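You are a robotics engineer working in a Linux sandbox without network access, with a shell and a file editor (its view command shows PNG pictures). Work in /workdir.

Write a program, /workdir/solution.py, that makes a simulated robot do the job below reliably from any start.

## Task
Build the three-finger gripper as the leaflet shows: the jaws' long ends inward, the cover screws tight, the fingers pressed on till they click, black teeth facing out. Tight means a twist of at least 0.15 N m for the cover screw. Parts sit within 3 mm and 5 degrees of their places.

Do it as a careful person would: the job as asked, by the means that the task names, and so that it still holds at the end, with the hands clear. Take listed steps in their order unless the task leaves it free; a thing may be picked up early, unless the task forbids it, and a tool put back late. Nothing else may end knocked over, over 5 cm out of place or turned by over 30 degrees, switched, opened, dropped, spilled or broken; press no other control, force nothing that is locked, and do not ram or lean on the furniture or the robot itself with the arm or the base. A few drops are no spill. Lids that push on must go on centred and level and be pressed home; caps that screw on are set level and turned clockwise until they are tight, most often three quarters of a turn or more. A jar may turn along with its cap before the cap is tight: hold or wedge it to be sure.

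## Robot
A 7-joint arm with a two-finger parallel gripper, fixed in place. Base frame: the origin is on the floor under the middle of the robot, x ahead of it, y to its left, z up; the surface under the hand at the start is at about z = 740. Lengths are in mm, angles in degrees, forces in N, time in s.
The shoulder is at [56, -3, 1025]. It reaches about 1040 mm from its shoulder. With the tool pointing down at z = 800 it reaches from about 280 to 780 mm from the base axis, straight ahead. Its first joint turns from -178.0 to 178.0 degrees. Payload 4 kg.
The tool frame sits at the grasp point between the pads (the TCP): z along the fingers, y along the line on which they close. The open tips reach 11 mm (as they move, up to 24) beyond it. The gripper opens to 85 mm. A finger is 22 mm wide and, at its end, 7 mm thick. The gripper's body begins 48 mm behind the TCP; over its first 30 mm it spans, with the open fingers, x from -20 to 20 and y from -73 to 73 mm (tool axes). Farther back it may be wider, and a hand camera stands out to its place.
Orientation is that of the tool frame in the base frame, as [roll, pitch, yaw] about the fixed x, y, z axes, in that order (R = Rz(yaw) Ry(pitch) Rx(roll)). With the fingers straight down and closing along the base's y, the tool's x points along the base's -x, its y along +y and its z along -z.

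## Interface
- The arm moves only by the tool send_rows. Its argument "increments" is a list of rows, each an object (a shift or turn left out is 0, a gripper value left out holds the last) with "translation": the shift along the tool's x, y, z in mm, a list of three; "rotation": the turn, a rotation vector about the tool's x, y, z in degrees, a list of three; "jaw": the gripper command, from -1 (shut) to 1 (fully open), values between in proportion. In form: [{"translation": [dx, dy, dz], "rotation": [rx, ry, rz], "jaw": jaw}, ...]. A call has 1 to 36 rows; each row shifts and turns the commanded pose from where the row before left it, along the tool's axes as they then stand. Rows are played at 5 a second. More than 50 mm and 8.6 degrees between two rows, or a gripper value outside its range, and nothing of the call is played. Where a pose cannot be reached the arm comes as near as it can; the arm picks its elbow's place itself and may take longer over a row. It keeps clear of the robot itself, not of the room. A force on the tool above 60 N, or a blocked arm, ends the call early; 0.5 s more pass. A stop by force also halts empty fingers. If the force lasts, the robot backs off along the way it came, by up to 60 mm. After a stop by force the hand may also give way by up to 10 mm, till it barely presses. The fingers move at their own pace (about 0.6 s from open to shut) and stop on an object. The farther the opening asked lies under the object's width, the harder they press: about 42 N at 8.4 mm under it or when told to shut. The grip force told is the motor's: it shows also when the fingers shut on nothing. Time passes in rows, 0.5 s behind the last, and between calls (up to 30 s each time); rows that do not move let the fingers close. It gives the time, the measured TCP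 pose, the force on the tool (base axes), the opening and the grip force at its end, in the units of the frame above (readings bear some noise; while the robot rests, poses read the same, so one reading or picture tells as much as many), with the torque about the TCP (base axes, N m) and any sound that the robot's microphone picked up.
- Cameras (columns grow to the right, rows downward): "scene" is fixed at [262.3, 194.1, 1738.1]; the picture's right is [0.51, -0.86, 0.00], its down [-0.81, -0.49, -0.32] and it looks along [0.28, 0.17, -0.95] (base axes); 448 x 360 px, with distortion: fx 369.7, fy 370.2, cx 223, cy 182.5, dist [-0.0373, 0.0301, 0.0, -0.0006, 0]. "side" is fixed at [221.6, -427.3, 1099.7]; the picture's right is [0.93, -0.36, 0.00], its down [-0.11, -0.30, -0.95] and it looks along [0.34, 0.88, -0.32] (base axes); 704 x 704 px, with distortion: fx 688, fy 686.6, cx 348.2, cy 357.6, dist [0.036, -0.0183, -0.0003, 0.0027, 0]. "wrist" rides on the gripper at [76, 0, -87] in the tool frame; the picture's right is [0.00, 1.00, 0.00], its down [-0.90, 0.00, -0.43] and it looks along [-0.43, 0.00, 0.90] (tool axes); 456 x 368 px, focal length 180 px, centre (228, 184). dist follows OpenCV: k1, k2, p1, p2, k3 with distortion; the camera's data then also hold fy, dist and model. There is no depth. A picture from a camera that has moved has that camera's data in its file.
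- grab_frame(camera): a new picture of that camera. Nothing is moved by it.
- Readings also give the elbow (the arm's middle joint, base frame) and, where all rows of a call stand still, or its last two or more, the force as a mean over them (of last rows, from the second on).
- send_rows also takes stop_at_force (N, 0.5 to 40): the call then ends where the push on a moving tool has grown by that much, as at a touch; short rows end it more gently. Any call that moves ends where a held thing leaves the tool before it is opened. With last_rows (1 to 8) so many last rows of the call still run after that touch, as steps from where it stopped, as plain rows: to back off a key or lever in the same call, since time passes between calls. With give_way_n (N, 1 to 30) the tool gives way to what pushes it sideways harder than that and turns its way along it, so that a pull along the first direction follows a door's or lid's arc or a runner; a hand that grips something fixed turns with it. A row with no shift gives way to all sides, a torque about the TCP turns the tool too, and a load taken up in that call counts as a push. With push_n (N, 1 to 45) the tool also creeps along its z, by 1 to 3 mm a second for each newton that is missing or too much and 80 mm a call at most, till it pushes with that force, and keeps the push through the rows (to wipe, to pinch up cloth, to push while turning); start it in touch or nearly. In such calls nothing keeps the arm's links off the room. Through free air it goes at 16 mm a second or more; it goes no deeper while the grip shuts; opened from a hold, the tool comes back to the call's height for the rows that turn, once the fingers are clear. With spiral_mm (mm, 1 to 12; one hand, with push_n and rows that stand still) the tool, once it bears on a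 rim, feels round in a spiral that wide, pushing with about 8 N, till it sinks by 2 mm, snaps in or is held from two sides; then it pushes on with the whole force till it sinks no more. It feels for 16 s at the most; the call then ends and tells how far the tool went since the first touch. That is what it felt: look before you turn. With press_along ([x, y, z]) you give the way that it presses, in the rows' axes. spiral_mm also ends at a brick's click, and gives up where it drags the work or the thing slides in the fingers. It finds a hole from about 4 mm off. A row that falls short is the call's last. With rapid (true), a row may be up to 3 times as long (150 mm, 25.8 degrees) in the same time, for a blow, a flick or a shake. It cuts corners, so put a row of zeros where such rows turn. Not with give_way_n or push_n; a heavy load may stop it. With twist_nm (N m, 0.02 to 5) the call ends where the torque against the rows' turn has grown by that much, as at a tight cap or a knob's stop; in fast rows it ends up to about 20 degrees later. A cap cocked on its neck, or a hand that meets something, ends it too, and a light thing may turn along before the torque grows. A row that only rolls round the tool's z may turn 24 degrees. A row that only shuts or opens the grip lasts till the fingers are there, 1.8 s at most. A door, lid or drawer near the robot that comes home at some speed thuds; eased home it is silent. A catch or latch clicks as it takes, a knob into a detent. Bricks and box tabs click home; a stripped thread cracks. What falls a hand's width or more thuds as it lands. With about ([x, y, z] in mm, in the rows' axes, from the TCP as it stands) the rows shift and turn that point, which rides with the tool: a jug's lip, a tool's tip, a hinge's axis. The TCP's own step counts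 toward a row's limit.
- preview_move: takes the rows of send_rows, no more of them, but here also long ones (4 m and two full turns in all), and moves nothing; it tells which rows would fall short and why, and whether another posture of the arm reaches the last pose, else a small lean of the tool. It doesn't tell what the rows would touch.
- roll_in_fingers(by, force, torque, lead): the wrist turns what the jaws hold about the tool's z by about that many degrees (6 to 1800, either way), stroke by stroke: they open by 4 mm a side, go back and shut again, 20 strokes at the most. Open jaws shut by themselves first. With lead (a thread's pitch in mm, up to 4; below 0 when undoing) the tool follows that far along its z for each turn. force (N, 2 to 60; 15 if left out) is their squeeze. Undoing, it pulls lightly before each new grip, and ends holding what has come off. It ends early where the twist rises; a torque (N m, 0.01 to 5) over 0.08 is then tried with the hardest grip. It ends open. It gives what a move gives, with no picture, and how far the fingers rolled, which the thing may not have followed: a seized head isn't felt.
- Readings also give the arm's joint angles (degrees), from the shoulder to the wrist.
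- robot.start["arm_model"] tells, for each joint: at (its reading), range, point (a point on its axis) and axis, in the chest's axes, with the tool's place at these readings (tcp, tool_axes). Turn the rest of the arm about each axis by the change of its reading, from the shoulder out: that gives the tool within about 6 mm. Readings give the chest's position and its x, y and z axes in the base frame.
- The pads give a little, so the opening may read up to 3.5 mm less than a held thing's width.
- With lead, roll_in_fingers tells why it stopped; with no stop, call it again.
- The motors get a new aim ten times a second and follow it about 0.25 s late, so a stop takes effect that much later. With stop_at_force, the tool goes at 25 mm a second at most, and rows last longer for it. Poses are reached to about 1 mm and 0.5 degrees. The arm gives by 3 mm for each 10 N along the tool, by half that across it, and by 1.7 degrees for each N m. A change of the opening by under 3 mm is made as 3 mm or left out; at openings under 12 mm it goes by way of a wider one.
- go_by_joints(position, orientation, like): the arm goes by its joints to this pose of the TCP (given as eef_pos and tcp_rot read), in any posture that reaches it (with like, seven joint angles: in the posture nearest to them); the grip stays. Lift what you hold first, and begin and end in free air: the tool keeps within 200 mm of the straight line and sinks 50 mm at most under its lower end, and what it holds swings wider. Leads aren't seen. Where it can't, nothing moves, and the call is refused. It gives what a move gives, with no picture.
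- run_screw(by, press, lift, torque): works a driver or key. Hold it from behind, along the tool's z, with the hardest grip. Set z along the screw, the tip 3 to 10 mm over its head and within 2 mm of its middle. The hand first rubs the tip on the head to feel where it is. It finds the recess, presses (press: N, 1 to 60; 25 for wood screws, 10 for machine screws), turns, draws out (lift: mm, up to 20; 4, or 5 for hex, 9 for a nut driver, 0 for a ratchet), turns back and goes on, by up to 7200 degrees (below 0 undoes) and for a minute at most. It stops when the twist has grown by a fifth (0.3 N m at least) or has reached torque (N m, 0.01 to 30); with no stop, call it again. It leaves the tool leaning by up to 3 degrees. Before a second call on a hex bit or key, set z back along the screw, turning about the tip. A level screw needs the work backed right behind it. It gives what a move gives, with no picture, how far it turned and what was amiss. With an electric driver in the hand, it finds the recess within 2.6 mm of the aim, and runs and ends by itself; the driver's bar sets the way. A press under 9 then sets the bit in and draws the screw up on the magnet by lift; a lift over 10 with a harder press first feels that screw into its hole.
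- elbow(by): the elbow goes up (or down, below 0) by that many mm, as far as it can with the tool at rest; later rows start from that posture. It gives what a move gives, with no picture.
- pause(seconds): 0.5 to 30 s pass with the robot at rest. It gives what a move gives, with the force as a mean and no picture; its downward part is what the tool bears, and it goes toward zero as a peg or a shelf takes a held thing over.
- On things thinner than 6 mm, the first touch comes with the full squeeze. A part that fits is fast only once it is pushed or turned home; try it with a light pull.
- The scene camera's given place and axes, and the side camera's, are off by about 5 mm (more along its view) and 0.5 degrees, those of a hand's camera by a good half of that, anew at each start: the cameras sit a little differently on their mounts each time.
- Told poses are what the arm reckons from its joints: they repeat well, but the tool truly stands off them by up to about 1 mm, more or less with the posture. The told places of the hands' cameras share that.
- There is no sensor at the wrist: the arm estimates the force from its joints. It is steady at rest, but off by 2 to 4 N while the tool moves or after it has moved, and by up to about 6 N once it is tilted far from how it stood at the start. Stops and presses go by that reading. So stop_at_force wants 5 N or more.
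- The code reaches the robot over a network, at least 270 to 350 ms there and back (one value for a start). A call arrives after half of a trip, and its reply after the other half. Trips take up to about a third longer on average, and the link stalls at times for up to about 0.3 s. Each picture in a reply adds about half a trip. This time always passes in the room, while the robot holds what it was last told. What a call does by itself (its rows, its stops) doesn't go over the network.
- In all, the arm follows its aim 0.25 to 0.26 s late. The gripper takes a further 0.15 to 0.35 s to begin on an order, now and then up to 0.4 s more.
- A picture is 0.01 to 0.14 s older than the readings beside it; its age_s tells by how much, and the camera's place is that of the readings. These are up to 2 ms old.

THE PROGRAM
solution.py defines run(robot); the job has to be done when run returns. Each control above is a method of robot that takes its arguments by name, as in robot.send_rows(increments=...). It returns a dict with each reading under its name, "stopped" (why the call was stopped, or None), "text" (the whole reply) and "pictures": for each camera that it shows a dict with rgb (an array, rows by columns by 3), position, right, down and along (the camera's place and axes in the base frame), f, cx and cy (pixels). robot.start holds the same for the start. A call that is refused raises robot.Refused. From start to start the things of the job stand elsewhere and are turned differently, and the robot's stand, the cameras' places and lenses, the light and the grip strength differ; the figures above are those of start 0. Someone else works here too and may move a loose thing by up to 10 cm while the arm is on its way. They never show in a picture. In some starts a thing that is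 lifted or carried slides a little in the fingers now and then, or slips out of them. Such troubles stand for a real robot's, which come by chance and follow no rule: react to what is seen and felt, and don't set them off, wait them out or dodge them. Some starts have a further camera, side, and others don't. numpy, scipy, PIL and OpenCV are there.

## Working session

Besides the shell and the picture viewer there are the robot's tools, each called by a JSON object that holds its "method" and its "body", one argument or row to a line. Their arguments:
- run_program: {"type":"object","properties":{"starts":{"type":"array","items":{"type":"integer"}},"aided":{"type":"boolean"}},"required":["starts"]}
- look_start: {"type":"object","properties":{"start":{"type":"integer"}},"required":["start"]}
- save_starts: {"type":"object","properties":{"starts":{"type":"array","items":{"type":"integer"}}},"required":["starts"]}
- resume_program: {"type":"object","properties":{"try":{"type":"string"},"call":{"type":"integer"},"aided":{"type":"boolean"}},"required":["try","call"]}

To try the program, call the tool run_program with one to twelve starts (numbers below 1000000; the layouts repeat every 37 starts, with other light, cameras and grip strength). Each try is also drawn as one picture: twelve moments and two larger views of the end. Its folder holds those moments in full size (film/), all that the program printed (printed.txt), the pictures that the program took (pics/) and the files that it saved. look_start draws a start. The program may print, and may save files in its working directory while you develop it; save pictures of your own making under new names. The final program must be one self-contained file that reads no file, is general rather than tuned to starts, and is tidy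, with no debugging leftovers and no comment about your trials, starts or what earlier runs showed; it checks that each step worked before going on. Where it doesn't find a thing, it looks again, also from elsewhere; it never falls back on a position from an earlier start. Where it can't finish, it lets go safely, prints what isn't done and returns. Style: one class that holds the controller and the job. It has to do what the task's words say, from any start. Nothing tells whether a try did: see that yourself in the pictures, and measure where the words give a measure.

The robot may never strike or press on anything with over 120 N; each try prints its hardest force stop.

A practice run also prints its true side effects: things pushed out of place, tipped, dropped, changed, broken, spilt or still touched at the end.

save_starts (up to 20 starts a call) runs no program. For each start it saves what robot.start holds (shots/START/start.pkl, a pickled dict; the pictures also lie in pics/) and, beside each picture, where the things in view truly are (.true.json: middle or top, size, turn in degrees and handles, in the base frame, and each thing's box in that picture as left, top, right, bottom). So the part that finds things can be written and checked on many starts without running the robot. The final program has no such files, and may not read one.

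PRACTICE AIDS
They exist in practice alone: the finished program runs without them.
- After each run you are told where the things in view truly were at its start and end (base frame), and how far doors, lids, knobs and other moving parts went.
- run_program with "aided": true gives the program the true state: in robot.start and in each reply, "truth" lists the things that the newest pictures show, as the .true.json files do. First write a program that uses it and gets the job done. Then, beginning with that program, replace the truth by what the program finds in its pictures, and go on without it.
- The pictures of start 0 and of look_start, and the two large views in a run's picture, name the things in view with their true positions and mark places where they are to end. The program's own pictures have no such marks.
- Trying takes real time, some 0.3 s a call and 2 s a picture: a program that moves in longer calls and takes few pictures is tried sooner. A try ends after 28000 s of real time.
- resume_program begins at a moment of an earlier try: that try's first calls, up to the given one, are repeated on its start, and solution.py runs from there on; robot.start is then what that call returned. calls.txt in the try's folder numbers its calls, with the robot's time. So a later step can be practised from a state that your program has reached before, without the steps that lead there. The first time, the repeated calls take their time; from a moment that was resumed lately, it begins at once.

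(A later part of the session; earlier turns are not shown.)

```bash
cd /workdir; wc -l src/*; cat src/00_head.py src/10_geo.py src/20_arm.py src/30_parts.py
```

```text
    8 src/00_head.py
  182 src/10_geo.py
   93 src/20_arm.py
   82 src/30_parts.py
  134 src/40_vision.py
  187 src/50_finding.py
   97 src/55_strays.py
  183 src/60_planning.py
  482 src/70_job.py
 1448 total
"""Builds the three-finger gripper from the parts on the bench."""
from functools import lru_cache
from types import SimpleNamespace as Record

import cv2
import numpy as np
from scipy import ndimage
from scipy.spatial.transform import Rotation
# ---------------------------------------------------------------- poses

def turn(vector):
    """Rotation matrix of a rotation vector in degrees."""
    return cv2.Rodrigues(np.radians(np.asarray(vector, float)))[0]


def turn_vector(matrix):
    return Rotation.from_matrix(matrix[:3, :3]).as_rotvec(degrees=True)


def pose(position=(0, 0, 0), rotation=(0, 0, 0)):
    """4 x 4 pose from a position and a rotation vector or matrix."""
    result = np.eye(4)
    result[:3, :3] = turn(rotation) if np.ndim(rotation) == 1 else rotation
    result[:3, 3] = position
    return result


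def spin(degrees):
    return pose(rotation=(0, 0, degrees))


def inverse(frame):
    return pose(-frame[:3, :3].T @ frame[:3, 3], frame[:3, :3].T)


def apply(frame, points):
    return np.asarray(points, float) @ frame[:3, :3].T + frame[:3, 3]


def shifted(frame, shift):
    return pose(frame[:3, 3] + shift, frame[:3, :3])


def raised(frame, height):
    return shifted(frame, (0, 0, height))


def unit(vectors):
    vectors = np.asarray(vectors, float)
    return vectors / np.maximum(np.linalg.norm(vectors, axis=-1, keepdims=True), 1e-9)


def heading(vector):
    return float(np.degrees(np.arctan2(vector[1], vector[0])))


def wrap(degrees, period=360.0):
    return (degrees + period / 2) % period - period / 2


# ---------------------------------------------------------------- solids

def drum(radius, bottom, top, top_radius=None, at=np.eye(4)):
    """A cylinder or a cone's frustum round the z axis of a frame."""
    top_radius = radius if top_radius is None else top_radius
    angle = np.radians(np.arange(0, 360, 15))
    corners = [(size * np.cos(a), size * np.sin(a), z) for size, z in ((radius, bottom), (top_radius, top)) for a in angle]
    return Record(round=True, frame=at, back=inverse(at), radii=(radius, top_radius), ends=(bottom, top),
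                  corners=apply(at, corners))


def prism(outline, bottom, top, at=np.eye(4)):
    """The convex hull of an outline in x and y, drawn out along z."""
    outline = cv2.convexHull(np.asarray(outline, np.float32))[:, 0].astype(float)
    normals = unit(np.roll(outline, -1, 0) - outline)[:, ::-1] * (1, -1)
    return Record(round=False, frame=at, back=inverse(at), outline=outline, normals=normals,
                  offsets=(normals * outline).sum(1), ends=(bottom, top),
                  corners=apply(at, [(x, y, z) for x, y in outline for z in (bottom, top)]))


def block(x, y, z, at=np.eye(4)):
    return prism([(x[0], y[0]), (x[1], y[0]), (x[1], y[1]), (x[0], y[1])], *z, at=at)


def piece_distance(piece, points):
    local = apply(piece.back, points)
    bottom, top = piece.ends
    height = local[..., 2]
    if piece.round:
        slope = (piece.radii[1] - piece.radii[0]) / (top - bottom)
        radius = piece.radii[0] + slope * (np.clip(height, bottom, top) - bottom)
        side = (np.hypot(local[..., 0], local[..., 1]) - radius) / np.hypot(1, slope)
    else:
        side = (local[..., :2] @ piece.normals.T - piece.offsets).max(-1)
    return np.maximum(side, np.maximum(bottom - height, height - top))


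def distance(shape, points):
    """Signed distance (a lower bound outside) from a shape, in its own frame."""
    result = np.min([piece_distance(piece, points) for piece in shape.solids], 0)
    for piece in shape.cuts:
        result = np.maximum(result, -piece_distance(piece, points))
    return result


def line_points(start, end, spacing):
    start, end = np.asarray(start, float), np.asarray(end, float)
    count = max(1, round(np.linalg.norm(end - start) / spacing))
    share = (np.arange(count)[:, None] + 0.5) / count
    return start + share * (end - start), np.tile(unit(end - start), (count, 1))


def piece_edges(piece, spacing, inset=0):
    """Points on the edges of a piece whose ends are drawn in by an inset, and the edges' directions there."""
    runs, ends = [], (piece.ends[0] + inset, piece.ends[1] - inset)
    if piece.round:
        for radius, height in zip(piece.radii, ends):
            count = max(12, round(2 * np.pi * radius / spacing))
            angle = 2 * np.pi * (np.arange(count) + 0.5) / count
            cos, sin, zero = np.cos(angle), np.sin(angle), np.zeros(count)
            runs.append((np.c_[radius * cos, radius * sin, zero + height], np.c_[-sin, cos, zero]))
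    else:
        for corner, following in zip(piece.outline, np.roll(piece.outline, -1, 0)):
            runs += [line_points([*corner, height], [*following, height], spacing) for height in ends]
            runs += [line_points([*corner, ends[0]], [*corner, ends[1]], spacing)] * (not inset)
    points, directions = (np.vstack(column) for column in zip(*runs))
    return apply(piece.frame, points), directions @ piece.frame[:3, :3].T


def filled_share(shape, points, directions):
    """How much of a small circle round each edge point lies in the material."""
    first = unit(np.cross(directions, (0.31, 0.53, 0.79)))
    second = np.cross(directions, first)
    angle = np.linspace(0, 2 * np.pi, 36, endpoint=False)[:, None, None]
    return (distance(shape, points + 0.2 * (np.cos(angle) * first + np.sin(angle) * second)) < 0).mean(0)


def make_shape(solids, cuts=(), spacing=2.0):
    """Solids less cuts, with points along the creases that are left. A cut's open end stands out by 1 mm."""
    shape = Record(solids=list(solids), cuts=list(cuts), spacing=spacing)
    runs = [piece_edges(piece, spacing) for piece in [*solids, *cuts]] + [piece_edges(cut, spacing, 1) for cut in cuts]
    points, directions = (np.vstack(column) for column in zip(*runs))
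    share = filled_share(shape, points, directions)
    crease = (share > 0.05) & (share < 0.95) & (np.abs(share - 0.5) > 0.07)
    shape.points, shape.directions = points[crease], directions[crease]
    shape.corners = np.vstack([piece.corners for piece in solids])
    shape.low, shape.high = shape.corners.min(0), shape.corners.max(0)
    shape.centre = (shape.low + shape.high) / 2
    shape.radius = np.linalg.norm(shape.corners - shape.centre, axis=1).max()
    filling = np.random.default_rng(0).uniform(shape.low, shape.high, (600, 3))
    shape.filling = filling[distance(shape, filling) < 0][:80]
    return shape


def contour(shape, eye):
    """The shape's creases and its round sides' outlines as seen from an eye in its frame."""
    runs = []
    for piece in (piece for piece in shape.solids if piece.round):
        x, y, z = apply(piece.back, eye)
        (low, high), (bottom, top) = piece.radii, piece.ends
        level = (low + (high - low) * (z - bottom) / (top - bottom)) / max(np.hypot(x, y), 1e-6)
        if abs(level) < 0.95:
            for angle in np.arctan2(y, x) + np.arccos(level) * np.array([1, -1]):
                way = np.array([np.cos(angle), np.sin(angle)])
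                runs.append(line_points(apply(piece.frame, [*(low * way), bottom]),
                                        apply(piece.frame, [*(high * way), top]), shape.spacing))
    if not runs:
        return shape.points, shape.directions
    points, directions = (np.vstack(column) for column in zip(*runs))
    outside = np.abs(distance(shape, points)) < 0.1
    return np.vstack([shape.points, points[outside]]), np.vstack([shape.directions, directions[outside]])


def first_hit(starts, ends, shape, frame, margin):
    """How far along each straight way a shape, grown by a margin, is met; infinite where it is not."""
    starts, ends = np.broadcast_arrays(apply(inverse(frame), starts), apply(inverse(frame), ends))
    rays = unit(ends - starts)
    along = ((shape.centre - starts) * rays).sum(1)
    miss = np.linalg.norm(starts + along[:, None] * rays - shape.centre, axis=1)
    reach = shape.radius + max(margin, 0) + 1
    run = np.maximum(along - reach, 0.8)
    limit = np.minimum(along + reach, np.linalg.norm(ends - starts, axis=1))
    result = np.full(len(starts), np.inf)
    live = np.flatnonzero((miss < reach) & (run < limit))
    while len(live):
        gap = distance(shape, starts[live] + run[live, None] * rays[live]) - margin
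        result[live[gap < 0]] = run[live[gap < 0]]
        run[live] += np.maximum(gap, 1.2)
        live = live[(gap >= 0) & (run[live] < limit[live])]
    return result
# ---------------------------------------------------------------- the arm

SHOULDER = np.array([60.0, 0.0, 1024.7])
UPPER_ARM, FOREARM, HAND = 420.8, 314.3, 309.6
JOINT_LOW = np.array([-165, -115, -165, 16, -165, -108, -160])
JOINT_HIGH = np.array([165, 115, 165, 138, 165, 108, 160])
TOOL_DOWN = np.diag([1.0, -1.0, -1.0])
WIDEST = 85.0
OVERVIEW = (530, 1050, 0, 18)


def tool_pose(position, side, lean=0.0, roll=0.0):
    """The tool pointing down, its camera toward the heading side; a lean swings the camera up."""
    return pose(position, turn((0, 0, side)) @ turn((0, -lean, 0)) @ turn((roll, 0, 0)) @ TOOL_DOWN)


def polar(tool):
    """A tool pose as azimuth, radius, height, twist against the azimuth, lean and roll."""
    side, pitch, roll = Rotation.from_matrix(tool[:3, :3] @ TOOL_DOWN).as_euler('ZYX', degrees=True)
    azimuth = heading(tool[:3, 3])
    return np.array([azimuth, np.hypot(*tool[:2, 3]), tool[2, 3], wrap(side - azimuth), -pitch, roll])


def from_polar(azimuth, radius, height, twist, lean=0.0, roll=0.0):
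    return tool_pose(apply(spin(azimuth), (radius, 0, height)), azimuth + twist, lean, roll)


def path(start, end, stride, swing=8.0):
    """Poses from start to end that go round the base and never wind the last joint past its stop."""
    first, last = polar(start), polar(end)
    change = last - first
    length = np.linalg.norm([np.radians(change[0]) * max(first[1], last[1]), change[1], change[2]])
    angle = abs(change[0] + change[3]) + abs(change[4]) + abs(change[5])
    count = int(max(1, np.ceil(length / stride - 1e-6), np.ceil(angle / swing)))
    return [from_polar(*(first + change * step / count)) for step in range(1, count + 1)]


def rows_through(start, poses):
    steps = [inverse(before) @ after for before, after in zip([start, *poses], poses)]
    return [{'translation': step[:3, 3].tolist(), 'rotation': turn_vector(step).tolist()} for step in steps]


def joints_for(tool):
    """Joint angles with the elbow on top, or None beyond reach."""
    reach = tool[:3, 3] - HAND * tool[:3, 2] - SHOULDER
    span = np.linalg.norm(reach)
    if not UPPER_ARM - FOREARM < span < UPPER_ARM + FOREARM:
        return None
    elbow = np.degrees(np.arccos((span ** 2 - UPPER_ARM ** 2 - FOREARM ** 2) / (2 * UPPER_ARM * FOREARM)))
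    shoulder = np.degrees(np.arccos(reach[2] / span)
                          - np.arccos((span ** 2 + UPPER_ARM ** 2 - FOREARM ** 2) / (2 * span * UPPER_ARM)))
    wrist = (turn((0, 0, heading(reach))) @ turn((0, shoulder + elbow, 0))).T @ tool[:3, :3] * (-1, -1, 1)
    first = wrap(heading(wrist[:, 2]), 180)
    wrist = turn((0, 0, -first)) @ wrist
    bend = np.degrees(np.arctan2(wrist[0, 2], wrist[2, 2]))
    return np.array([heading(reach), shoulder, 0, elbow, -first, bend, -heading(wrist[1, 1::-1])])


def strain(tool):
    """How awkward a pose is for the arm; infinite where it is beyond the joints."""
    joints = joints_for(tool)
    if joints is None or (joints < JOINT_LOW).any() or (joints > JOINT_HIGH).any() or abs(polar(tool)[3]) > 160:
        return np.inf
    return (max(0, 45 - joints[3]) / 15) ** 2 + (max(0, 25 - joints[5]) / 20) ** 2 + (joints[6] / 110) ** 4


def tip_length(opening):
    """How far the finger tips stand out beyond the tool's origin."""
    return np.sqrt(57.15 ** 2 - (opening / 2 - 6.5) ** 2) - 33.3


ACROSS_X = pose(rotation=(0, 90, 0)) @ spin(90)
ACROSS_Y = pose(rotation=(90, 0, 0))


@lru_cache(maxsize=None)
def fingers_shape(narrow, wide):
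    """The room that the fingers and the palm take up between two openings, in the tool's frame."""
    inner, outer, short, long = narrow / 2, wide / 2, tip_length(wide), tip_length(narrow)
    pad = [(inner, long), (outer + 7, long), (outer + 7, short - 38), (inner, short - 38)]
    back = [(inner, long - 6), (outer + 11, long - 6), (outer + 14, long - 12), (outer + 14, short - 42),
            (inner, short - 42)]
    links = [(inner, long - 38), (outer + 14, long - 38), (outer + 32, long - 46), (outer + 32, short - 56),
             (68, -58 - 0.28 * narrow), (68, -92), (8, -92), (8, -77)]
    solids = [block((-20, 20), (-42, 42), (-92, -48))]
    for hand in (1, -1):
        solids += [prism(np.multiply(outline, (hand, 1)), -half, half, ACROSS_X)
                   for outline, half in ((pad, 11), (back, 8), (links, 15))]
    return make_shape(solids, spacing=4)


WRIST = make_shape([drum(40, -150, -70), drum(49, -330, -150), block((-57, 0), (-19, 19), (-120, -73)),
                    block((0, 97), (-27, 27), (-118, -73)), block((0, 90), (-50, 50), (-175, -125))], spacing=9)
# ---------------------------------------------------------------- the parts

TABLE = 740.0
HOUSING_TOP = 72.0
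SCREW_HOME, SCREW_TRAVEL = 64.0, 7.0
UPRIGHT = (0, 0, -1)
X_AXIS, Y_AXIS, Z_AXIS = np.eye(3)
THIRDS = [spin(angle) for angle in (0, 120, 240)]
HOLES = [third @ spin(60) @ pose((44, 0, 0)) for third in THIRDS]
POSTS = [third @ pose((42, 0, 0)) for third in THIRDS]


def rest_pose(shape, down):
    """How a shape lies on a level top at height zero with one of its own directions pointing down."""
    axis = np.cross(unit(down), UPRIGHT)
    angle = np.degrees(np.arccos(np.dot(unit(down), UPRIGHT)))
    frame = pose(rotation=(unit(axis) if axis.any() else X_AXIS) * angle)
    return shifted(frame, -np.array([*apply(frame, shape.centre)[:2], apply(frame, shape.corners)[:, 2].min()]))


def pinch(point, axis, width, depths, cost=0.0):
    """A way to hold a part: the pads close on a point along an axis, their tips a depth beyond that point."""
    return Record(point=np.array(point, float), axis=axis, width=width, depths=depths, cost=cost)


def make_kind(name, shape, colours, count=1, period=360, falls=(), pinches=(), seats=(), entry=0.0, drop=0.0):
    """period: the turn after which it looks the same, 0 if round; falls: how it may lie when not upright;
    seats: its places on the housing; entry: how far above a seat it first meets something;
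    drop: how far above a seat the fingers have to let it go."""
    return Record(name=name, shape=shape, colours=colours, count=count, period=period, pinches=pinches, seats=seats,
                  rests=[rest_pose(shape, down) for down in (UPRIGHT, *falls)], entry=entry, drop=drop)


HOUSING = make_kind('housing', make_shape(
    [block((-78.2, 78.2), (-78.2, 78.2), (0, 9.5)), drum(59.8, 9.5, HOUSING_TOP),
     *(drum(5.5, 9.5, 15, at=spin(angle) @ pose((65, 65, 0))) for angle in range(0, 360, 90))],
    [drum(28.3, 49.5, 73), drum(25.2, 32, 50.5), *(block((10, 56), (-9.7, 9.7), (58, 73), third) for third in THIRDS),
     *(drum(3.9, 58, 73, at=hole) for hole in HOLES)], 2.5), ('teal', 'steel', 'black'))
FITTINGS = make_kind('air fittings', make_shape(
    [drum(6.5, 58, 74, at=spin(angle) @ pose((0, 0, height), (0, 90, 0))) for angle, height in ((156, 25), (204, 45))],
    spacing=3), ('steel',))
RACK = make_kind('rack', make_shape(
    [block((-14, 14), (-113, 60), (0, 36)), block((-14, 14), (-128, 75), (0, 4)),
     drum(3.5, 36, 90, at=pose((0, -98, 0))), drum(7, 90, 100, at=pose((0, -98, 0))),
     block((-37, 37), (-106, -90), (100, 114))], spacing=3), ('steel', 'gold', 'black'))
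RACK_SLOTS = [pose((0, offset, 22)) for offset in (36, 0, -36)]

PISTON = make_kind(
    'piston', make_shape([drum(24.5, 0, 12), drum(6.9, 12, 65)]), ('steel', 'black'), period=0, falls=[(0.957, 0, 0.29)],
    pinches=[pinch((0, 0, 55), None, 14, (12, 6, 2))], seats=[pose((0, 0, 32))], entry=40)
RING = make_kind(
    'gland ring', make_shape([drum(26.8, 0, 8)], [drum(8, -1, 9)]), ('gold', 'steel', 'orange'), period=0,
    pinches=[pinch((0, 0, 4), None, 55, (2.6, 1.8, 1.1))], seats=[pose((0, 0, 50))], entry=47, drop=22)
CONE = make_kind(
    'cone', make_shape([drum(18.8, 0, 7), drum(18.8, 7, 14, 15)], [drum(7.5, -1, 15)], 1.5), ('black', 'steel', 'teal'), period=0,
    falls=[(1, 0, 0), (0, 0, 1)], pinches=[pinch((0, 0, 3.5), None, 38, (2.1, 1.3, 0.5))], seats=[pose((0, 0, 58))], entry=39, drop=14)
JAW = make_kind(
    'jaw', make_shape([prism([(-21.5, 0), (12.8, 0), (12.8, 14), (-26, 14), (-26, 11), (-21.5, 3)], -8.9, 8.9, ACROSS_Y),
                       block((-7.7, 7.7), (-5.7, 5.7), (14, 34))], spacing=1.5), ('steel', 'black'), count=3,
    falls=[(0, 1, 0), (0, -1, 0), (1, 0, 0), (-0.74, 0, 0.67)],
    pinches=[pinch((0, 0, 26), Y_AXIS, 12, (8, 5, 2, -1)), pinch((0, 0, 26), X_AXIS, 16, (8, 5, 2, -1), 0.7),
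             pinch((-4, 0, 7), Y_AXIS, 18, (8, 4, 1), 2)],
    seats=[shifted(post, (0, 0, 58)) for post in POSTS], entry=14)
COVER = make_kind(
    'cover', make_shape([drum(59.8, 0, 6), drum(14.7, 6, 20)],
                        [drum(7.4, -1, 21), *(block((31, 53.5), (-7.3, 7.3), (-1, 7), third) for third in THIRDS),
                         *(drum(4.7, -1, 7, at=hole) for hole in HOLES)]), ('blue',), period=120,
    pinches=[pinch((0, 0, 14), None, 30, (6, 4, 2, 0))], seats=[pose((0, 0, HOUSING_TOP))], entry=25)
SCREW = make_kind(
    'screw', make_shape([drum(3.9, 0, 14), drum(6.3, 14, 22)], [drum(3.6, 18, 23)], 1.2), ('black', 'steel', 'teal'), count=3, period=0,
    falls=[(0.985, 0, -0.17), (0, 0, 1)], pinches=[pinch((0, 0, 18), None, 13, (4, 2, 0.5, -1))],
    seats=[raised(hole, SCREW_HOME + SCREW_TRAVEL) for hole in HOLES], entry=7)
FINGER = make_kind(
    'finger', make_shape([block((-14, 14), (-11, 11), (0, 18.8)), block((-14, -6), (-8.8, 8.8), (30, 56)),
                          prism([(-14, 18.8), (2, 18.8), (-6, 30), (-14, 30)], -8.8, 8.8, ACROSS_Y),
                          block((-6, -4.1), (-8, 8), (30.5, 54.3))], [block((-8.8, 8.8), (-7.2, 7.2), (-1, 14))], 1.5),
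    ('orange', 'black', 'gold'), count=3, falls=[(0, -1, 0.055), (0, 1, 0.055), (-1, 0, 0), (0.89, 0, 0.455)],
    pinches=[pinch((-2, 0, 10), Y_AXIS, 22, (5, 2, -1)), pinch((0, 0, 9), X_AXIS, 28, (7, 4, 1, -2), 0.3),
             pinch((-9, 0, 28), Z_AXIS, 56, (7, 4, 1, -2), 1.5), pinch((-9, 0, 43), X_AXIS, 10, (7, 4, 1, -2), 8)],
    seats=[shifted(post, (0, 0, 78)) for post in POSTS], entry=14)
LOOSE = [COVER, FINGER, RING, PISTON, CONE, JAW]
ORDER = [PISTON, RING, CONE, JAW, COVER, SCREW, FINGER]
```

```bash
cd /workdir; cat src/40_vision.py src/50_finding.py src/55_strays.py
```

```text
# ---------------------------------------------------------------- pictures

def make_view(picture, tool, opening, mount):
    """A picture of the hand's camera; mount is how the camera sits against its told place."""
    axes = Rotation.from_matrix(np.array([picture['right'], picture['down'], picture['along']]).T).as_matrix()
    told = pose(picture['position'], axes)
    image = cv2.GaussianBlur(np.asarray(picture['rgb'], np.float32), (0, 0), 0.5)
    return Record(told=told, frame=told @ mount, focal=picture['f'], image=image, size=image.shape[:2],
                  centre=np.array([picture['cx'], picture['cy']]) - 0.5, colours=colour_shares(image),
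                  hand=Record(shape=fingers_shape(round(opening), round(opening)), frame=tool))


def to_pixels(view, local):
    return local[..., :2] / np.maximum(local[..., 2:], 1.0) * view.focal + view.centre


def project(view, points):
    return to_pixels(view, apply(inverse(view.frame), points))


def on_level(view, pixels, height):
    """Where the rays through pixels meet a level plane; far away for those that never do."""
    flat = (np.asarray(pixels, float) - view.centre) / view.focal
    rays = np.concatenate([flat, np.ones_like(flat[..., :1])], -1) @ view.frame[:3, :3].T
    return view.frame[:3, 3] + rays * (height - view.frame[2, 3]) / np.minimum(rays[..., 2:], -1e-3)


def inside(view, pixels, border=0):
    return ((pixels >= border) & (pixels <= np.array(view.size[::-1]) - 1 - border)).all(-1)


def paint(mask, view, shape, frame, origin=(0, 0)):
    """Fills a shape's silhouette into a mask whose corner lies at a pixel of the view."""
    local = inverse(view.frame) @ frame
    for piece in shape.solids:
        corners = apply(local, piece.corners)
        if corners[:, 2].min() > 5:
            outline = np.round((to_pixels(view, corners) - origin) * 8).astype(np.int32)
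            cv2.fillConvexPoly(mask, cv2.convexHull(outline), 1, shift=3)
    return mask


def covered(view, bodies, grow):
    mask = np.zeros(view.size, np.uint8)
    for body in bodies:
        paint(mask, view, body.shape, body.frame)
    return cv2.dilate(mask, np.ones((2 * grow + 1,) * 2, np.uint8)) > 0


def seen_edges(view, shape, frame, blockers):
    eye = view.frame[:3, 3]
    points, directions = contour(shape, apply(inverse(frame), eye))
    placed = apply(frame, points)
    keep = np.flatnonzero(inside(view, project(view, placed), 3))
    for body in (Record(shape=shape, frame=frame), view.hand, *blockers):
        keep = keep[np.isinf(first_hit(placed[keep], eye, body.shape, body.frame, 1.0 if body is view.hand else -0.15))]
    return points[keep], directions[keep]


def nearest_edges(view, pixels, normals, reach):
    """How far along each normal the likeliest edge of the picture lies, and its contrast."""
    steps = np.arange(-reach - 1, reach + 1.01, 0.5)
    tangents = normals[:, ::-1] * (1, -1)
    profile = 0
    for along in (-1, 0, 1):
        grid = ((pixels + along * tangents)[:, None] + steps[:, None] * normals[:, None]).astype(np.float32)
        profile = profile + cv2.remap(view.image, grid, None, cv2.INTER_CUBIC, borderMode=cv2.BORDER_REPLICATE) / 3
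    slope = np.linalg.norm(profile[:, 2:] - profile[:, :-2], axis=2) / np.sqrt(3)
    before, middle, after = slope[:, :-2], slope[:, 1:-1], slope[:, 2:]
    steps = steps[2:-2]
    merit = np.where((middle >= before) & (middle > after), np.minimum(middle, 25), 0)
    merit = merit * np.exp(-0.5 * (steps / (0.6 * reach)) ** 2)
    best = np.arange(len(pixels)), merit.argmax(1)
    bend = np.minimum(before[best] - 2 * middle[best] + after[best], -1e-6)
    offset = steps[best[1]] + np.clip(0.25 * (before[best] - after[best]) / bend, -0.5, 0.5)
    return offset, np.where(merit[best] > 0, middle[best], 0)


def fit_edges(shape, views, place, spread, reaches=(4, 2.5, 1.5, 1.5), blockers=()):
    """Lays a shape's edges on those of the pictures.

    place(values, index) is the shape's pose as seen through views[index].frame, and spread is how far each value
    is expected from zero. Gives the values, the share of the edges that was found and their number.
    """
    spread = np.asarray(spread, float)
    values = np.zeros(len(spread))
    for round_number, reach in enumerate(reaches):
        if round_number % 2 == 0:
            edges = [seen_edges(view, shape, place(values, index), blockers) for index, view in enumerate(views)]
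        slopes, offsets, weights, lengths = [], [], [], []
        for index, (view, (points, directions)) in enumerate(zip(views, edges)):
            if not len(points):
                continue
            pixels = project(view, apply(place(values, index), points))
            tangents = project(view, apply(place(values, index), points + directions * shape.spacing)) - pixels
            normals = unit(tangents)[:, ::-1] * (1, -1)
            offset, contrast = nearest_edges(view, pixels, normals, reach)
            slopes.append(np.array([((project(view, apply(place(values + nudge, index), points)) - pixels) * normals).sum(1)
                                    for nudge in 0.01 * np.eye(len(values))]).T / 0.01)
            offsets.append(offset)
            weights.append(np.clip((contrast - 2) / 10, 0, 1))
            lengths.append(np.minimum(np.linalg.norm(tangents, axis=1), 2) / 2)
        if not slopes:
            return Record(values=values, support=0.0, length=0.0)
        slope, offset, weight, length = (np.concatenate(column) for column in (slopes, offsets, weights, lengths))
        step = np.zeros(len(values))
        for _ in range(6):
            miss = offset - slope @ step
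            trust = weight * length / (1 + (miss / (0.25 * reach)) ** 2)
            step = np.linalg.solve(slope.T @ (slope * trust[:, None]) + np.diag(spread ** -2.0),
                                   slope.T @ (trust * offset) - values / spread ** 2)
        values = values + step
    support = (weight * length * np.exp(-(miss / 0.7) ** 2)).sum() / length.sum()
    return Record(values=values, support=float(support), length=float(2 * length.sum()))


def moved(frame, values):
    """A pose shifted by values[:3] and turned about its own origin by values[3:], in base axes."""
    return pose(frame[:3, 3] + values[:3], turn(values[3:]) @ frame[:3, :3])


def calibrate(shape, frame, views, blockers=()):
    """The camera's true seat on the hand, and a shape's pose, from views of it from several sides."""
    def seat(values):
        return pose(values[:3], values[3:6])

    def place(values, index):
        slack = values[12 + 6 * index:18 + 6 * index]
        view = views[index]
        return view.frame @ inverse(moved(view.told @ seat(values), slack)) @ moved(frame, values[6:12])

    spread = [4, 4, 4, 0.4, 0.4, 0.4] + [10, 10, 0.1, 0.1, 0.1, 5] + [0.4, 0.4, 0.4, 0.06, 0.06, 0.06] * len(views)
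    found = fit_edges(shape, views, place, spread, (9, 7, 5, 3, 2, 1.5, 1.5), blockers)
    return seat(found.values), moved(frame, found.values[6:12]), found.support
# ---------------------------------------------------------------- finding things

# Against the bench's wood, in logarithms: red over green, blue over green and brightness; then their spreads.
COLOURS = {
    'wood': ((0, 0, -0.05), (0.02, 0.04, 0.22)),
    'steel': ((-0.12, 0.2, -0.1), (0.05, 0.09, 0.35)),
    'black': ((-0.1, 0.2, -1.3), (0.12, 0.17, 0.4)),
    'blue': ((-0.5, 0.65, -0.4), (0.14, 0.15, 0.35)),
    'teal': ((-0.4, 0.3, -0.55), (0.1, 0.06, 0.3)),
    'orange': ((0.3, -0.3, -0.3), (0.1, 0.15, 0.3)),
    'gold': ((0.03, -0.33, -0.1), (0.07, 0.16, 0.35)),
}
SURE = 0.63
MAP_REACH, MAP_CELL = 700, 5
CLUTTER_SLOPE = 2.5


def tones_of(image):
    red, green, blue = np.log(image + 8).transpose(2, 0, 1)
    return np.stack([red - green, blue - green, (red + green + blue) / 3], -1)


def colour_shares(image):
    """For each colour, how likely each pixel is to show it."""
    tones = tones_of(image)
    warm = tones[(tones[..., 2] > 4.4) & (tones[..., 1] < -0.1) & (np.abs(tones[..., 0] - 0.12) < 0.16)]
    tones = tones - (np.median(warm, 0) if len(warm) > 500 else (0.12, -0.25, 5.2))
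    odds = {name: np.exp(-0.5 * (((tones - middle) / spread) ** 2).sum(-1)) / np.prod(spread) + 1e-30
            for name, (middle, spread) in COLOURS.items()}
    odds['gold'] += odds['steel'] * (image.max(-1) > 235) * (tones[..., 1] < 0.15)
    total = sum(odds.values())
    return {name: (value / total).astype(np.float32) for name, value in odds.items()}


def make_thing(kind, frame, score=1.0, away=np.inf):
    """A thing in the world; away is the distance that it was seen from."""
    return Record(kind=kind, shape=kind.shape, frame=frame, score=score, away=away)


def middle_of(thing):
    return apply(thing.frame, thing.shape.centre)


def without(things, *unwanted):
    return [thing for thing in things if not any(thing is other for other in unwanted)]


def gap_between(first, second):
    return float(np.linalg.norm((middle_of(first) - middle_of(second))[:2]))


def likeness(kind, view):
    return view.colours[kind.colours[0]] + 0.75 * sum(view.colours[name] for name in kind.colours[1:])


def evidence(kind, view, known):
    """Per pixel: whether it is open to view, whether it looks like the kind, and whether it is not bare wood."""
    free = (~covered(view, [view.hand, *known], 1)).astype(np.float32)
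    return free, free * likeness(kind, view), free * (1 - view.colours['wood'])


def window(picture, corner, size):
    """A cut from a picture, with zeros beyond its border."""
    return cv2.warpAffine(picture, np.float32([[1, 0, -corner[0]], [0, 1, -corner[1]]]), tuple(map(int, size)))


def match_silhouette(view, shape, frame, maps, slack=0):
    """Slides a shape's silhouette by some pixels: the best match, the share in view there, and the pose."""
    pixels = project(view, apply(frame, shape.corners))
    corner = np.floor(pixels.min(0)).astype(int) - 5
    size = np.ceil(pixels.max(0)).astype(int) + 6 - corner
    if size.max() > 2 * max(view.size):
        return 0.0, 0.0, frame
    body = paint(np.zeros(size[::-1], np.uint8), view, shape, frame, corner).astype(np.float32)
    band = cv2.dilate(body, np.ones((9, 9))) - cv2.dilate(body, np.ones((3, 3)))
    scores = cv2.matchTemplate(window(maps[1], corner - slack, size + 2 * slack), body - 0.5 * band, cv2.TM_CCORR)
    shift = np.array(cv2.minMaxLoc(scores)[3]) - slack
    free, alike, other = ((window(picture, corner + shift, size) * mask).sum()
                          for picture, mask in zip(maps, (body, body, band)))
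    area, middle = max(body.sum(), 1), apply(frame, shape.centre)
    target = on_level(view, project(view, middle) + shift, middle[2])
    return alike / (0.8 * free + 0.2 * area + other), free / area, shifted(frame, target - middle)


def settle(kind, view, frame, maps, blockers):
    """Refines the place of a thing that rests on something level, and rates it by edges and silhouette."""
    def place(values, _):
        return moved(frame, np.array([*values[:2], 0, 0, 0, values[2]]))

    away = np.linalg.norm(frame[:3, 3] - view.frame[:3, 3])
    first = np.clip(kind.shape.radius * view.focal / away / 6, 2.5, 7)
    fit = fit_edges(kind.shape, [view], place, (4, 4, 8), (first, 0.7 * first, 1.8, 1.5), blockers)
    match, in_view, _ = match_silhouette(view, kind.shape, place(fit.values, 0), maps)
    thing = make_thing(kind, place(fit.values, 0), (match + fit.support) / 2, away / max(in_view, 0.1) ** 2)
    thing.match, thing.support, thing.in_view = match, fit.support, in_view
    return thing


def best_at(kind, view, pixel, slack, maps, blockers):
    """The likeliest pose of a kind round a blob of its colour."""
    guesses = []
    for rest in kind.rests:
        foot = on_level(view, pixel, TABLE + apply(rest, kind.shape.centre)[2]) * (1, 1, 0) + (0, 0, TABLE)
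        for angle in range(0, (kind.period or 1) if abs(rest[2, 2]) > 0.99 else 360, 15):
            guesses.append(match_silhouette(view, kind.shape, pose(foot) @ spin(angle) @ rest, maps, slack))
    guesses.sort(key=lambda guess: -guess[0])
    good = [frame for match, in_view, frame in guesses[:8] if match > max(0.4, guesses[0][0] - 0.12) and in_view > 0.5]
    return max((settle(kind, view, frame, maps, blockers) for frame in good), key=lambda thing: thing.score, default=None)


def candidates(kind, view, known, wanted):
    """Fits of a kind to those blobs of its colour that are of a fitting size and have wood round them."""
    maps = evidence(kind, view, known)
    seeds = (view.colours[kind.colours[0]] * maps[0] > 0.4).astype(np.uint8)
    _, labels, boxes, middles = cv2.connectedComponentsWithStats(cv2.morphologyEx(seeds, cv2.MORPH_OPEN, np.ones((2, 2))))
    wood = maps[0] * view.colours['wood']
    for number, (box, pixel) in enumerate(zip(boxes[1:], middles[1:]), 1):
        point = on_level(view, pixel, TABLE + 10)
        size = kind.shape.radius * view.focal / apply(inverse(view.frame), point)[2]
        if not max(0.08 * size ** 2, 8) < box[4] < 9 * size ** 2 or not wanted(point, kind):
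            continue
        blob = (labels == number).astype(np.uint8)
        rim = cv2.dilate(blob, np.ones((11, 11))) > cv2.dilate(blob, np.ones((5, 5)))
        if wood[rim].mean() > 0.25 and inside(view, np.array([box[:2], box[:2] + box[2:4]]), 2).all():
            thing = best_at(kind, view, pixel, int(max(box[2] / 2, box[3] / 2, 0.6 * size)), maps, known)
            if thing and thing.score > 0.5 and thing.in_view > 0.7:
                yield thing


def overlap(first, second):
    points = apply(inverse(first.frame) @ second.frame, second.shape.points)
    return gap_between(first, second) < 12 or distance(first.shape, points).min() < -4


def find(kinds, view, known, wanted):
    """Things of these kinds on the bench, apart from the known ones, where wanted(point, kind) holds."""
    found = []
    fresh = [thing for kind in kinds for thing in candidates(kind, view, known, wanted)]
    for thing in sorted(fresh, key=lambda thing: -thing.score):
        if not any(overlap(other, thing) for other in found):
            found.append(thing)

    def beside(point, kind):
        return wanted(point, kind) and any(np.linalg.norm(point - middle_of(thing)) < thing.shape.radius + 45
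                                           for thing in found)

    return found + find(kinds, view, [*known, *found], beside) if found else []


def map_bench(views, things, housing):
    """On a grid in the housing's frame: the distance from the bare bench's border, and from what stands behind."""
    steps = np.arange(-MAP_REACH, MAP_REACH + 1, MAP_CELL, dtype=float)
    x, y = np.meshgrid(steps, steps)
    points = apply(housing.frame, np.stack([x, y, 0 * x], -1))
    bare = np.zeros(x.shape, np.uint8)
    for view in views:
        wood = ((view.colours['wood'] > 0.5) & ~covered(view, [view.hand], 2)).astype(np.uint8)
        bare |= cv2.remap(cv2.erode(wood, np.ones((3, 3))), project(view, points).astype(np.float32), None,
                          cv2.INTER_NEAREST)
    bench = Record(back=inverse(housing.frame), bare=bare, front=x < 0)
    add_to_map(bench, things)
    return bench


def add_to_map(bench, things):
    """Counts the places that known things cover as bench."""
    def signed(mask):
        return MAP_CELL * (ndimage.distance_transform_edt(mask) - ndimage.distance_transform_edt(~mask))

    for thing in things:
        cells = (apply(bench.back @ thing.frame, thing.shape.corners)[:, :2] + MAP_REACH) / MAP_CELL
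        cv2.fillConvexPoly(bench.bare, cv2.convexHull(cells.round().astype(np.int32)), 1)
    bare = cv2.morphologyEx(bench.bare, cv2.MORPH_CLOSE, np.ones((9, 9)))
    labels = ndimage.label(cv2.morphologyEx(bare, cv2.MORPH_OPEN, np.ones((9, 9))))[0]
    bare = ndimage.binary_fill_holes(labels == labels[len(labels) // 2, len(labels) // 2])
    bench.border, bench.clutter = signed(bare), signed(bare | bench.front)


def on_map(bench, grid, points):
    cells = (apply(bench.back, points)[..., :2] + MAP_REACH) / MAP_CELL
    cells = np.clip(cells.round().astype(int), 0, len(grid) - 1)
    return grid[cells[..., 1], cells[..., 0]]


def clutter_height(bench, points):
    """A bound on the height of what stands behind the parts, such as the leaflet, under these points."""
    return TABLE + np.minimum(CLUTTER_SLOPE * (8 - on_map(bench, bench.clutter, points)), 290)
# ---------------------------------------------------------------- finding a part that fell on or against something

CELL = 3.0


def unexpected(kind, view, known, bench):
    """Per pixel: how far off the known world is, and whether it looks like the kind and unlike the rest of its face.

    The distance is zero where a pixel tells nothing: on the hand, beyond the bench, on a part of the kind's colour.
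    """
    eye = view.frame[:3, 3]
    ends = on_level(view, np.indices(view.size)[::-1].reshape(2, -1).T, TABLE)
    depth, faces = np.linalg.norm(ends - eye, axis=1), np.zeros(len(ends), int)
    telling = on_map(bench, bench.border, ends) > 0
    for number, body in enumerate(known, 1):
        run = first_hit(eye, ends, body.shape, body.frame, 0)
        met = np.flatnonzero(run < depth)
        points = eye + run[met, None] * unit(ends[met] - eye)
        level = distance(body.shape, apply(inverse(body.frame), points + 3 * Z_AXIS)) > 1
        depth[met], faces[met] = run[met], 100 * number + 2 * ((points[:, 2] - TABLE + 2) // 8) + level
        telling[met] = not (body.kind.seats and kind.colours[0] in body.kind.colours)
    telling &= ~covered(view, [view.hand], 2).ravel()
    tones, strange = tones_of(view.image).reshape(-1, 3), np.zeros(len(ends), np.float32)
    for face in np.unique(faces[telling]):
        mask = telling & (faces == face)
        strange[mask] = 1 - np.exp(-0.5 * (((tones[mask] - np.median(tones[mask], 0)) / (0.1, 0.12, 0.3)) ** 2).sum(1))
    sign = strange.reshape(view.size) * likeness(kind, view) * (1 - view.colours['wood'])
    return (depth * telling).reshape(view.size), cv2.morphologyEx(sign, cv2.MORPH_OPEN, np.ones((3, 3)))


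def gather(kind, views, known, bench, near, reach):
    """On a grid round a place: how strongly the views that see each cell say that the part is there."""
    maps = [unexpected(kind, view, known, bench) for view in views]
    corner, size = np.array([near[0] - reach, near[1] - reach, TABLE - CELL]), (int(2 * reach / CELL) + 1,) * 2 + (48,)
    points = corner + CELL * np.indices(size).reshape(3, -1).T
    total, count = 0, 1.0
    for view, (depth, sign) in zip(views, maps):
        pixels = project(view, points)
        column, row = np.clip(pixels.round().astype(int), 0, np.array(view.size[::-1]) - 1).T
        seen = inside(view, pixels) & (np.linalg.norm(points - view.frame[:3, 3], axis=1) < depth[row, column])
        total, count = total + seen * sign[row, column], count + seen
    return Record(kind=kind, views=views, known=known, maps=maps, corner=corner, field=(total / count).reshape(size))


def traces(clues):
    """The places that may be a part's middle, the likeliest first."""
    radius = clues.kind.shape.radius
    smooth = ndimage.gaussian_filter(clues.field, 0.3 * radius / CELL, mode='constant')
    peaks = np.argwhere((smooth == ndimage.maximum_filter(smooth, int(2 * radius / CELL))) & (smooth > 0.12))
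    return [clues.corner + CELL * cell for cell in sorted(peaks, key=lambda cell: -smooth[tuple(cell)])]


def orientations(kind):
    """A part's ways of lying level, and a spread of all other ways."""
    rests = [(spin(angle) @ rest)[:3, :3] for rest in kind.rests for angle in range(0, 360, 15)]
    spread = [turn((0, 0, side)) @ turn((0, tilt, 0)) @ turn((0, 0, angle - side))
              for tilt in range(15, 180, 15) for side in np.linspace(0, 360, int(24 * np.sin(np.radians(tilt))), False)
              for angle in range(0, kind.period or 1, 20)]
    return rests, spread


def best_filling(clues, rotation, near):
    """The pose near a point that puts the most of a turned part where the clues are strong."""
    shape = clues.kind.shape
    middles = near + (np.indices((7, 7, 7)).reshape(3, -1).T - 3) * shape.radius / 7
    cells = (middles[:, None] + (shape.filling - shape.centre) @ rotation.T - clues.corner) / CELL + 0.5
    scores = clues.field.take(np.ravel_multi_index(cells.astype(int).T, clues.field.shape, 'clip')).mean(0)
    return pose(middles[scores.argmax()], rotation) @ pose(-shape.centre)


def fit_stray(clues, near):
    """The likeliest pose of a part near a point, whatever it rests on and however it leans."""
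    def match(frame):
        fits = np.array([match_silhouette(view, shape, frame, maps)[:2] for view, maps in zip(clues.views, layers)])
        return fits[:, 0] @ fits[:, 1] / max(fits[:, 1].sum(), 0.5)

    def refine(frame):
        def place(values, _):
            return moved(frame @ pose(shape.centre), values) @ pose(-shape.centre)

        fit = fit_edges(shape, clues.views, place, (3, 3, 3, 10, 10, 10), (5, 4, 3, 2, 1.5, 1.5), clues.known)
        thing = make_thing(kind, place(fit.values, 0), fit.support, 0)
        thing.support, thing.match = fit.support, match(thing.frame)
        points = apply(thing.frame, shape.points)
        thing.sunk = -min(points[:, 2].min() - TABLE, *(clearance(shape, thing.frame, body) for body in clues.known))
        return thing

    kind, shape, layers = clues.kind, clues.kind.shape, []
    for view, (depth, sign) in zip(clues.views, clues.maps):
        free = (depth > np.linalg.norm(near - view.frame[:3, 3]) - 0.3 * shape.radius).astype(np.float32)
        layers.append((free, free * sign, free * sign))
    starts, axes = [], slice(0 if kind.period else 2, 3)
    for rotations, count in zip(orientations(kind), (8, 16)):
        for frame in sorted((best_filling(clues, rotation, near) for rotation in rotations), key=match, reverse=True):
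            if len(starts) < count and all(np.abs(frame - other)[:3, axes].max() > 0.3 for other in starts):
                starts.append(frame)
    return list(map(refine, starts))
```

```bash
cd /workdir; cat src/60_planning.py
```

```text
# ---------------------------------------------------------------- planning

AMPLE = 5.0


def nearest(shape, points):
    """The least distance of points from a shape, as far as it is under the ample clearance."""
    near = points[((points > shape.low - AMPLE) & (points < shape.high + AMPLE)).all(-1)]
    return min(AMPLE, distance(shape, near).min()) if len(near) else AMPLE


def clearance(shape, frame, body, lifts=(0,)):
    """The least distance between a body and a shape that is raised by each of the lifts."""
    middle = apply(inverse(frame), middle_of(body))
    if np.linalg.norm(middle - np.clip(middle, shape.low, shape.high)) > body.shape.radius + max(lifts) + AMPLE:
        return AMPLE
    up = np.multiply.outer(lifts, Z_AXIS)[:, None]
    return min(nearest(body.shape, apply(inverse(body.frame), apply(frame, shape.points) + up)),
               nearest(shape, apply(inverse(frame), apply(body.frame, body.shape.points) - up)))


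def room(tool, width, opening, bodies, bench, lifts):
    """The hand's least clearance with its fingers open, but their tips as long as at a width."""
    least = AMPLE
    longer = tool @ pose((0, 0, tip_length(width) - tip_length(opening)))
    for shape, frame in ((fingers_shape(opening, opening), longer), (WRIST, tool)):
        points = apply(raised(frame, min(lifts)), np.vstack([shape.corners, shape.points[::3]]))
        least = min(least, points[:, 2].min() - TABLE, (points[:, 2] - clutter_height(bench, points)).min() / CLUTTER_SLOPE)
        for body in bodies:
            least = min(least, clearance(shape, frame, body, lifts)) if least > 0 else least
    return least


def best_opening(tool, width, bodies, bench):
    """The opening that leaves the most room on the way down to a pose, and a price for the lack of room."""
    best = (np.inf, None)
    for gap in (6, 4, 2.5):
        opening = round(width + 2 * gap)
        if best[0] > (max(0, AMPLE - gap) / 2) ** 2 and room(tool, width, opening, bodies, bench, (0,)) > 0.8:
            least = room(tool, width, opening, bodies, bench, (2, 15, 35, 60))
            price = ((AMPLE - least) / 2) ** 2 if least > 0.5 else np.inf
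            best = min(best, (price, opening), key=lambda option: option[0])
    return best


def look_alikes(kind, frame):
    """The poses in which a part looks as it does in this one."""
    return [frame @ spin(angle) for angle in range(0, 360, kind.period or 15)]


def hand_axes(kind, hold):
    """The tool's axes in a part's frame, for all the sides from which a pinch can be made."""
    all_round = [apply(spin(angle), Y_AXIS) for angle in range(0, kind.period or 1, 15)]
    for closing in (all_round if hold.axis is None else [hold.axis, -hold.axis]):
        for angle in range(0, 360, 10):
            approach = turn(closing * angle) @ (X_AXIS if closing[2] else Z_AXIS)
            yield np.array([np.cross(closing, approach), closing, approach]).T


def postures(goals, hand, easy_lean, present=None):
    """Those poses of a part at which the arm can hold it with this hand, priced and sorted."""
    options = []
    for price, frame in goals:
        tool = frame @ hand
        lean = np.degrees(np.arccos(np.clip(-tool[2, 2], -1, 1)))
        if abs(tool[2, 1]) < 0.23 and lean < 1.9 * easy_lean:
            price += max(strain(tool), strain(raised(tool, 80))) + (lean / easy_lean) ** 2 + (tool[2, 1] / 0.15) ** 2
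            if present is not None:
                price += np.linalg.norm((polar(tool) - polar(present)) / (60, 500, np.inf, 200, 100, np.inf))
            options.append((price, frame))
    return sorted((option for option in options if option[0] < 12), key=lambda option: option[0])


def pad_contact(shape, hand, width):
    """The smaller of the two areas in which the pads meet a part; none if the hand meets it elsewhere."""
    part = Record(shape=shape, frame=np.eye(4))
    if clearance(fingers_shape(width + 2, width + 2), hand, part) < 0.3:
        return 0
    grid = np.stack(np.meshgrid(np.arange(-10, 11.0), (1 - width / 2, width / 2 - 1),
                                tip_length(width) - np.arange(0.5, 30)), -1)
    return (distance(shape, apply(hand, grid)) < 0).sum((1, 2)).min()


def best_end(options, hand, hold, shape, bodies, bench, limit):
    """The cheapest of some postures once the room for the hand is reckoned in."""
    best = Record(price=limit, frame=None)
    for price, frame in options:
        if price >= best.price:
            break
        extra, opening = best_opening(frame @ hand, hold.width, [*bodies, Record(shape=shape, frame=frame)], bench)
        if price + extra < best.price:
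            best = Record(price=price + extra, frame=frame, opening=opening)
    return best


def plan_move(thing, goals, easy_lean, bodies, bench, present):
    """The cheapest way to take a thing and put it at one of the priced goals, or None."""
    kind, ways, best = thing.kind, [], None
    for hold in kind.pinches:
        for axes in hand_axes(kind, hold):
            pivot = pose(hold.point, axes)
            middle = pivot @ pose((0, 0, -tip_length(hold.width)))
            starts = [(0.3 * abs(roll), frame @ pivot @ pose(rotation=(roll, 0, 0)) @ inverse(pivot))
                      for frame in look_alikes(kind, thing.frame) for roll in ((0,) if hold.axis is None else (0, 9, -9))]
            picks = postures(starts, middle, 32, present)
            places = picks and postures(goals, middle, easy_lean)
            for rank, depth in enumerate(hold.depths if places else ()):
                for slide in (0, 4, -4, 8, -8):
                    ways.append((hold.cost + 0.2 * rank + 0.1 * abs(slide) + picks[0][0] + places[0][0],
                                 hold, middle @ pose((slide, 0, depth)), picks, places))
    for bound, hold, hand, picks, places in sorted(ways, key=lambda way: way[0]):
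        spare = (best.price if best else 25) - bound
        if spare < 0.3:
            break
        area = pad_contact(kind.shape, hand, hold.width)
        spare -= 25 / area if area > 15 else np.inf
        pick = best_end(picks, hand, hold, kind.shape, bodies, bench, picks[0][0] + spare)
        if pick.frame is not None:
            spare -= pick.price - picks[0][0]
            place = best_end(places, hand, hold, kind.shape, bodies, bench, places[0][0] + spare)
            if place.frame is not None:
                price = bound + 25 / area + pick.price - picks[0][0] + place.price - places[0][0]
                best = Record(price=price, thing=thing, hold=hold, grip=inverse(hand), pick=pick.frame @ hand,
                              opening=pick.opening, goal=place.frame, release=place.opening)
    return best


def present_rest(thing, tilt=180):
    """The pose in which a thing now lies, at the origin; righted until it leans by this tilt at most."""
    down = -thing.frame[2, :3]
    angle = min(tilt, np.degrees(np.arccos(np.clip(-down[2], -1, 1))))
    return rest_pose(thing.shape, turn(unit(np.cross(UPRIGHT, down)) * angle) @ UPRIGHT)


def standing_goals(thing, spot):
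    """Poses at a spot from which a thing comes to stand upright."""
    return [(price, pose(spot) @ spin(angle) @ present_rest(thing, tilt))
            for tilt, price in ((0, 0), (10, 2), (22, 5)) for angle in range(0, 360, 15)]


def lying_goals(thing, spot):
    """Poses at a spot in which a thing lies as it does now, but across the arm's reach, where the hand can lean."""
    rest = present_rest(thing)
    return [(abs(angle - 90) / 10, pose(spot) @ spin(heading(spot) + side * angle - heading(rest[:3, 2])) @ rest)
            for side in (1, -1) for angle in (75, 90, 105)]


def free_spot(near, bodies, bench):
    """A bare place on the bench within easy reach."""
    spots = np.array([apply(spin(azimuth), (radius, 0, TABLE))
                      for azimuth in range(-180, 180, 3) for radius in range(450, 651, 25)])
    space = on_map(bench, bench.border, spots) + 20
    for body in bodies:
        points = apply(body.frame, body.shape.points[::10])
        gaps = np.linalg.norm(spots[:, None, :2] - points[:, :2], axis=2) - 0.6 * (points[:, 2] - TABLE)
        space = np.minimum(space, gaps.min(1))
    merit = np.minimum(space, 110) - 0.06 * np.linalg.norm(spots - near, axis=1)
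    return spots[(merit - 0.12 * np.abs(np.hypot(*spots[:, :2].T) - 560)).argmax()]


def clear_heights(tools, points, bodies, bench):
    """For each pose, the least height of the tool at which these points of it pass over everything."""
    pieces = [apply(body.frame, piece.corners) for body in bodies for piece in body.shape.solids]
    middles = np.array([(corners.min(0) + corners.max(0))[:2] / 2 for corners in pieces]).reshape(-1, 2)
    radii = np.array([np.linalg.norm(corners[:, :2] - middle, axis=1).max() for corners, middle in zip(pieces, middles)])
    tops = np.array([corners[:, 2].max() for corners in pieces])
    heights = []
    for tool in tools:
        placed = apply(tool, points)
        over = np.linalg.norm(placed[:, None, :2] - middles, axis=2) < radii + 20
        floor = np.where(over, tops + 15, 0).max(1, initial=TABLE + 42)
        if bench:
            floor = np.maximum(floor, clutter_height(bench, placed))
        heights.append(tool[2, 3] + (floor - placed[:, 2]).max())
    return np.array(heights)


def route(start, end):
    """Poses from start to end, by way of an easy one where the straight way strains the arm."""
    middle = (polar(start) + polar(end)) / 2
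    easy = from_polar(middle[0], np.clip(middle[1], 480, 620), *middle[2:4])
    routes = [path(start, end, 25), path(start, easy, 25) + path(easy, end, 25)]
    return min(routes, key=lambda poses: max(strain(raised(step, 40)) for step in poses) + len(poses) / 10)
```

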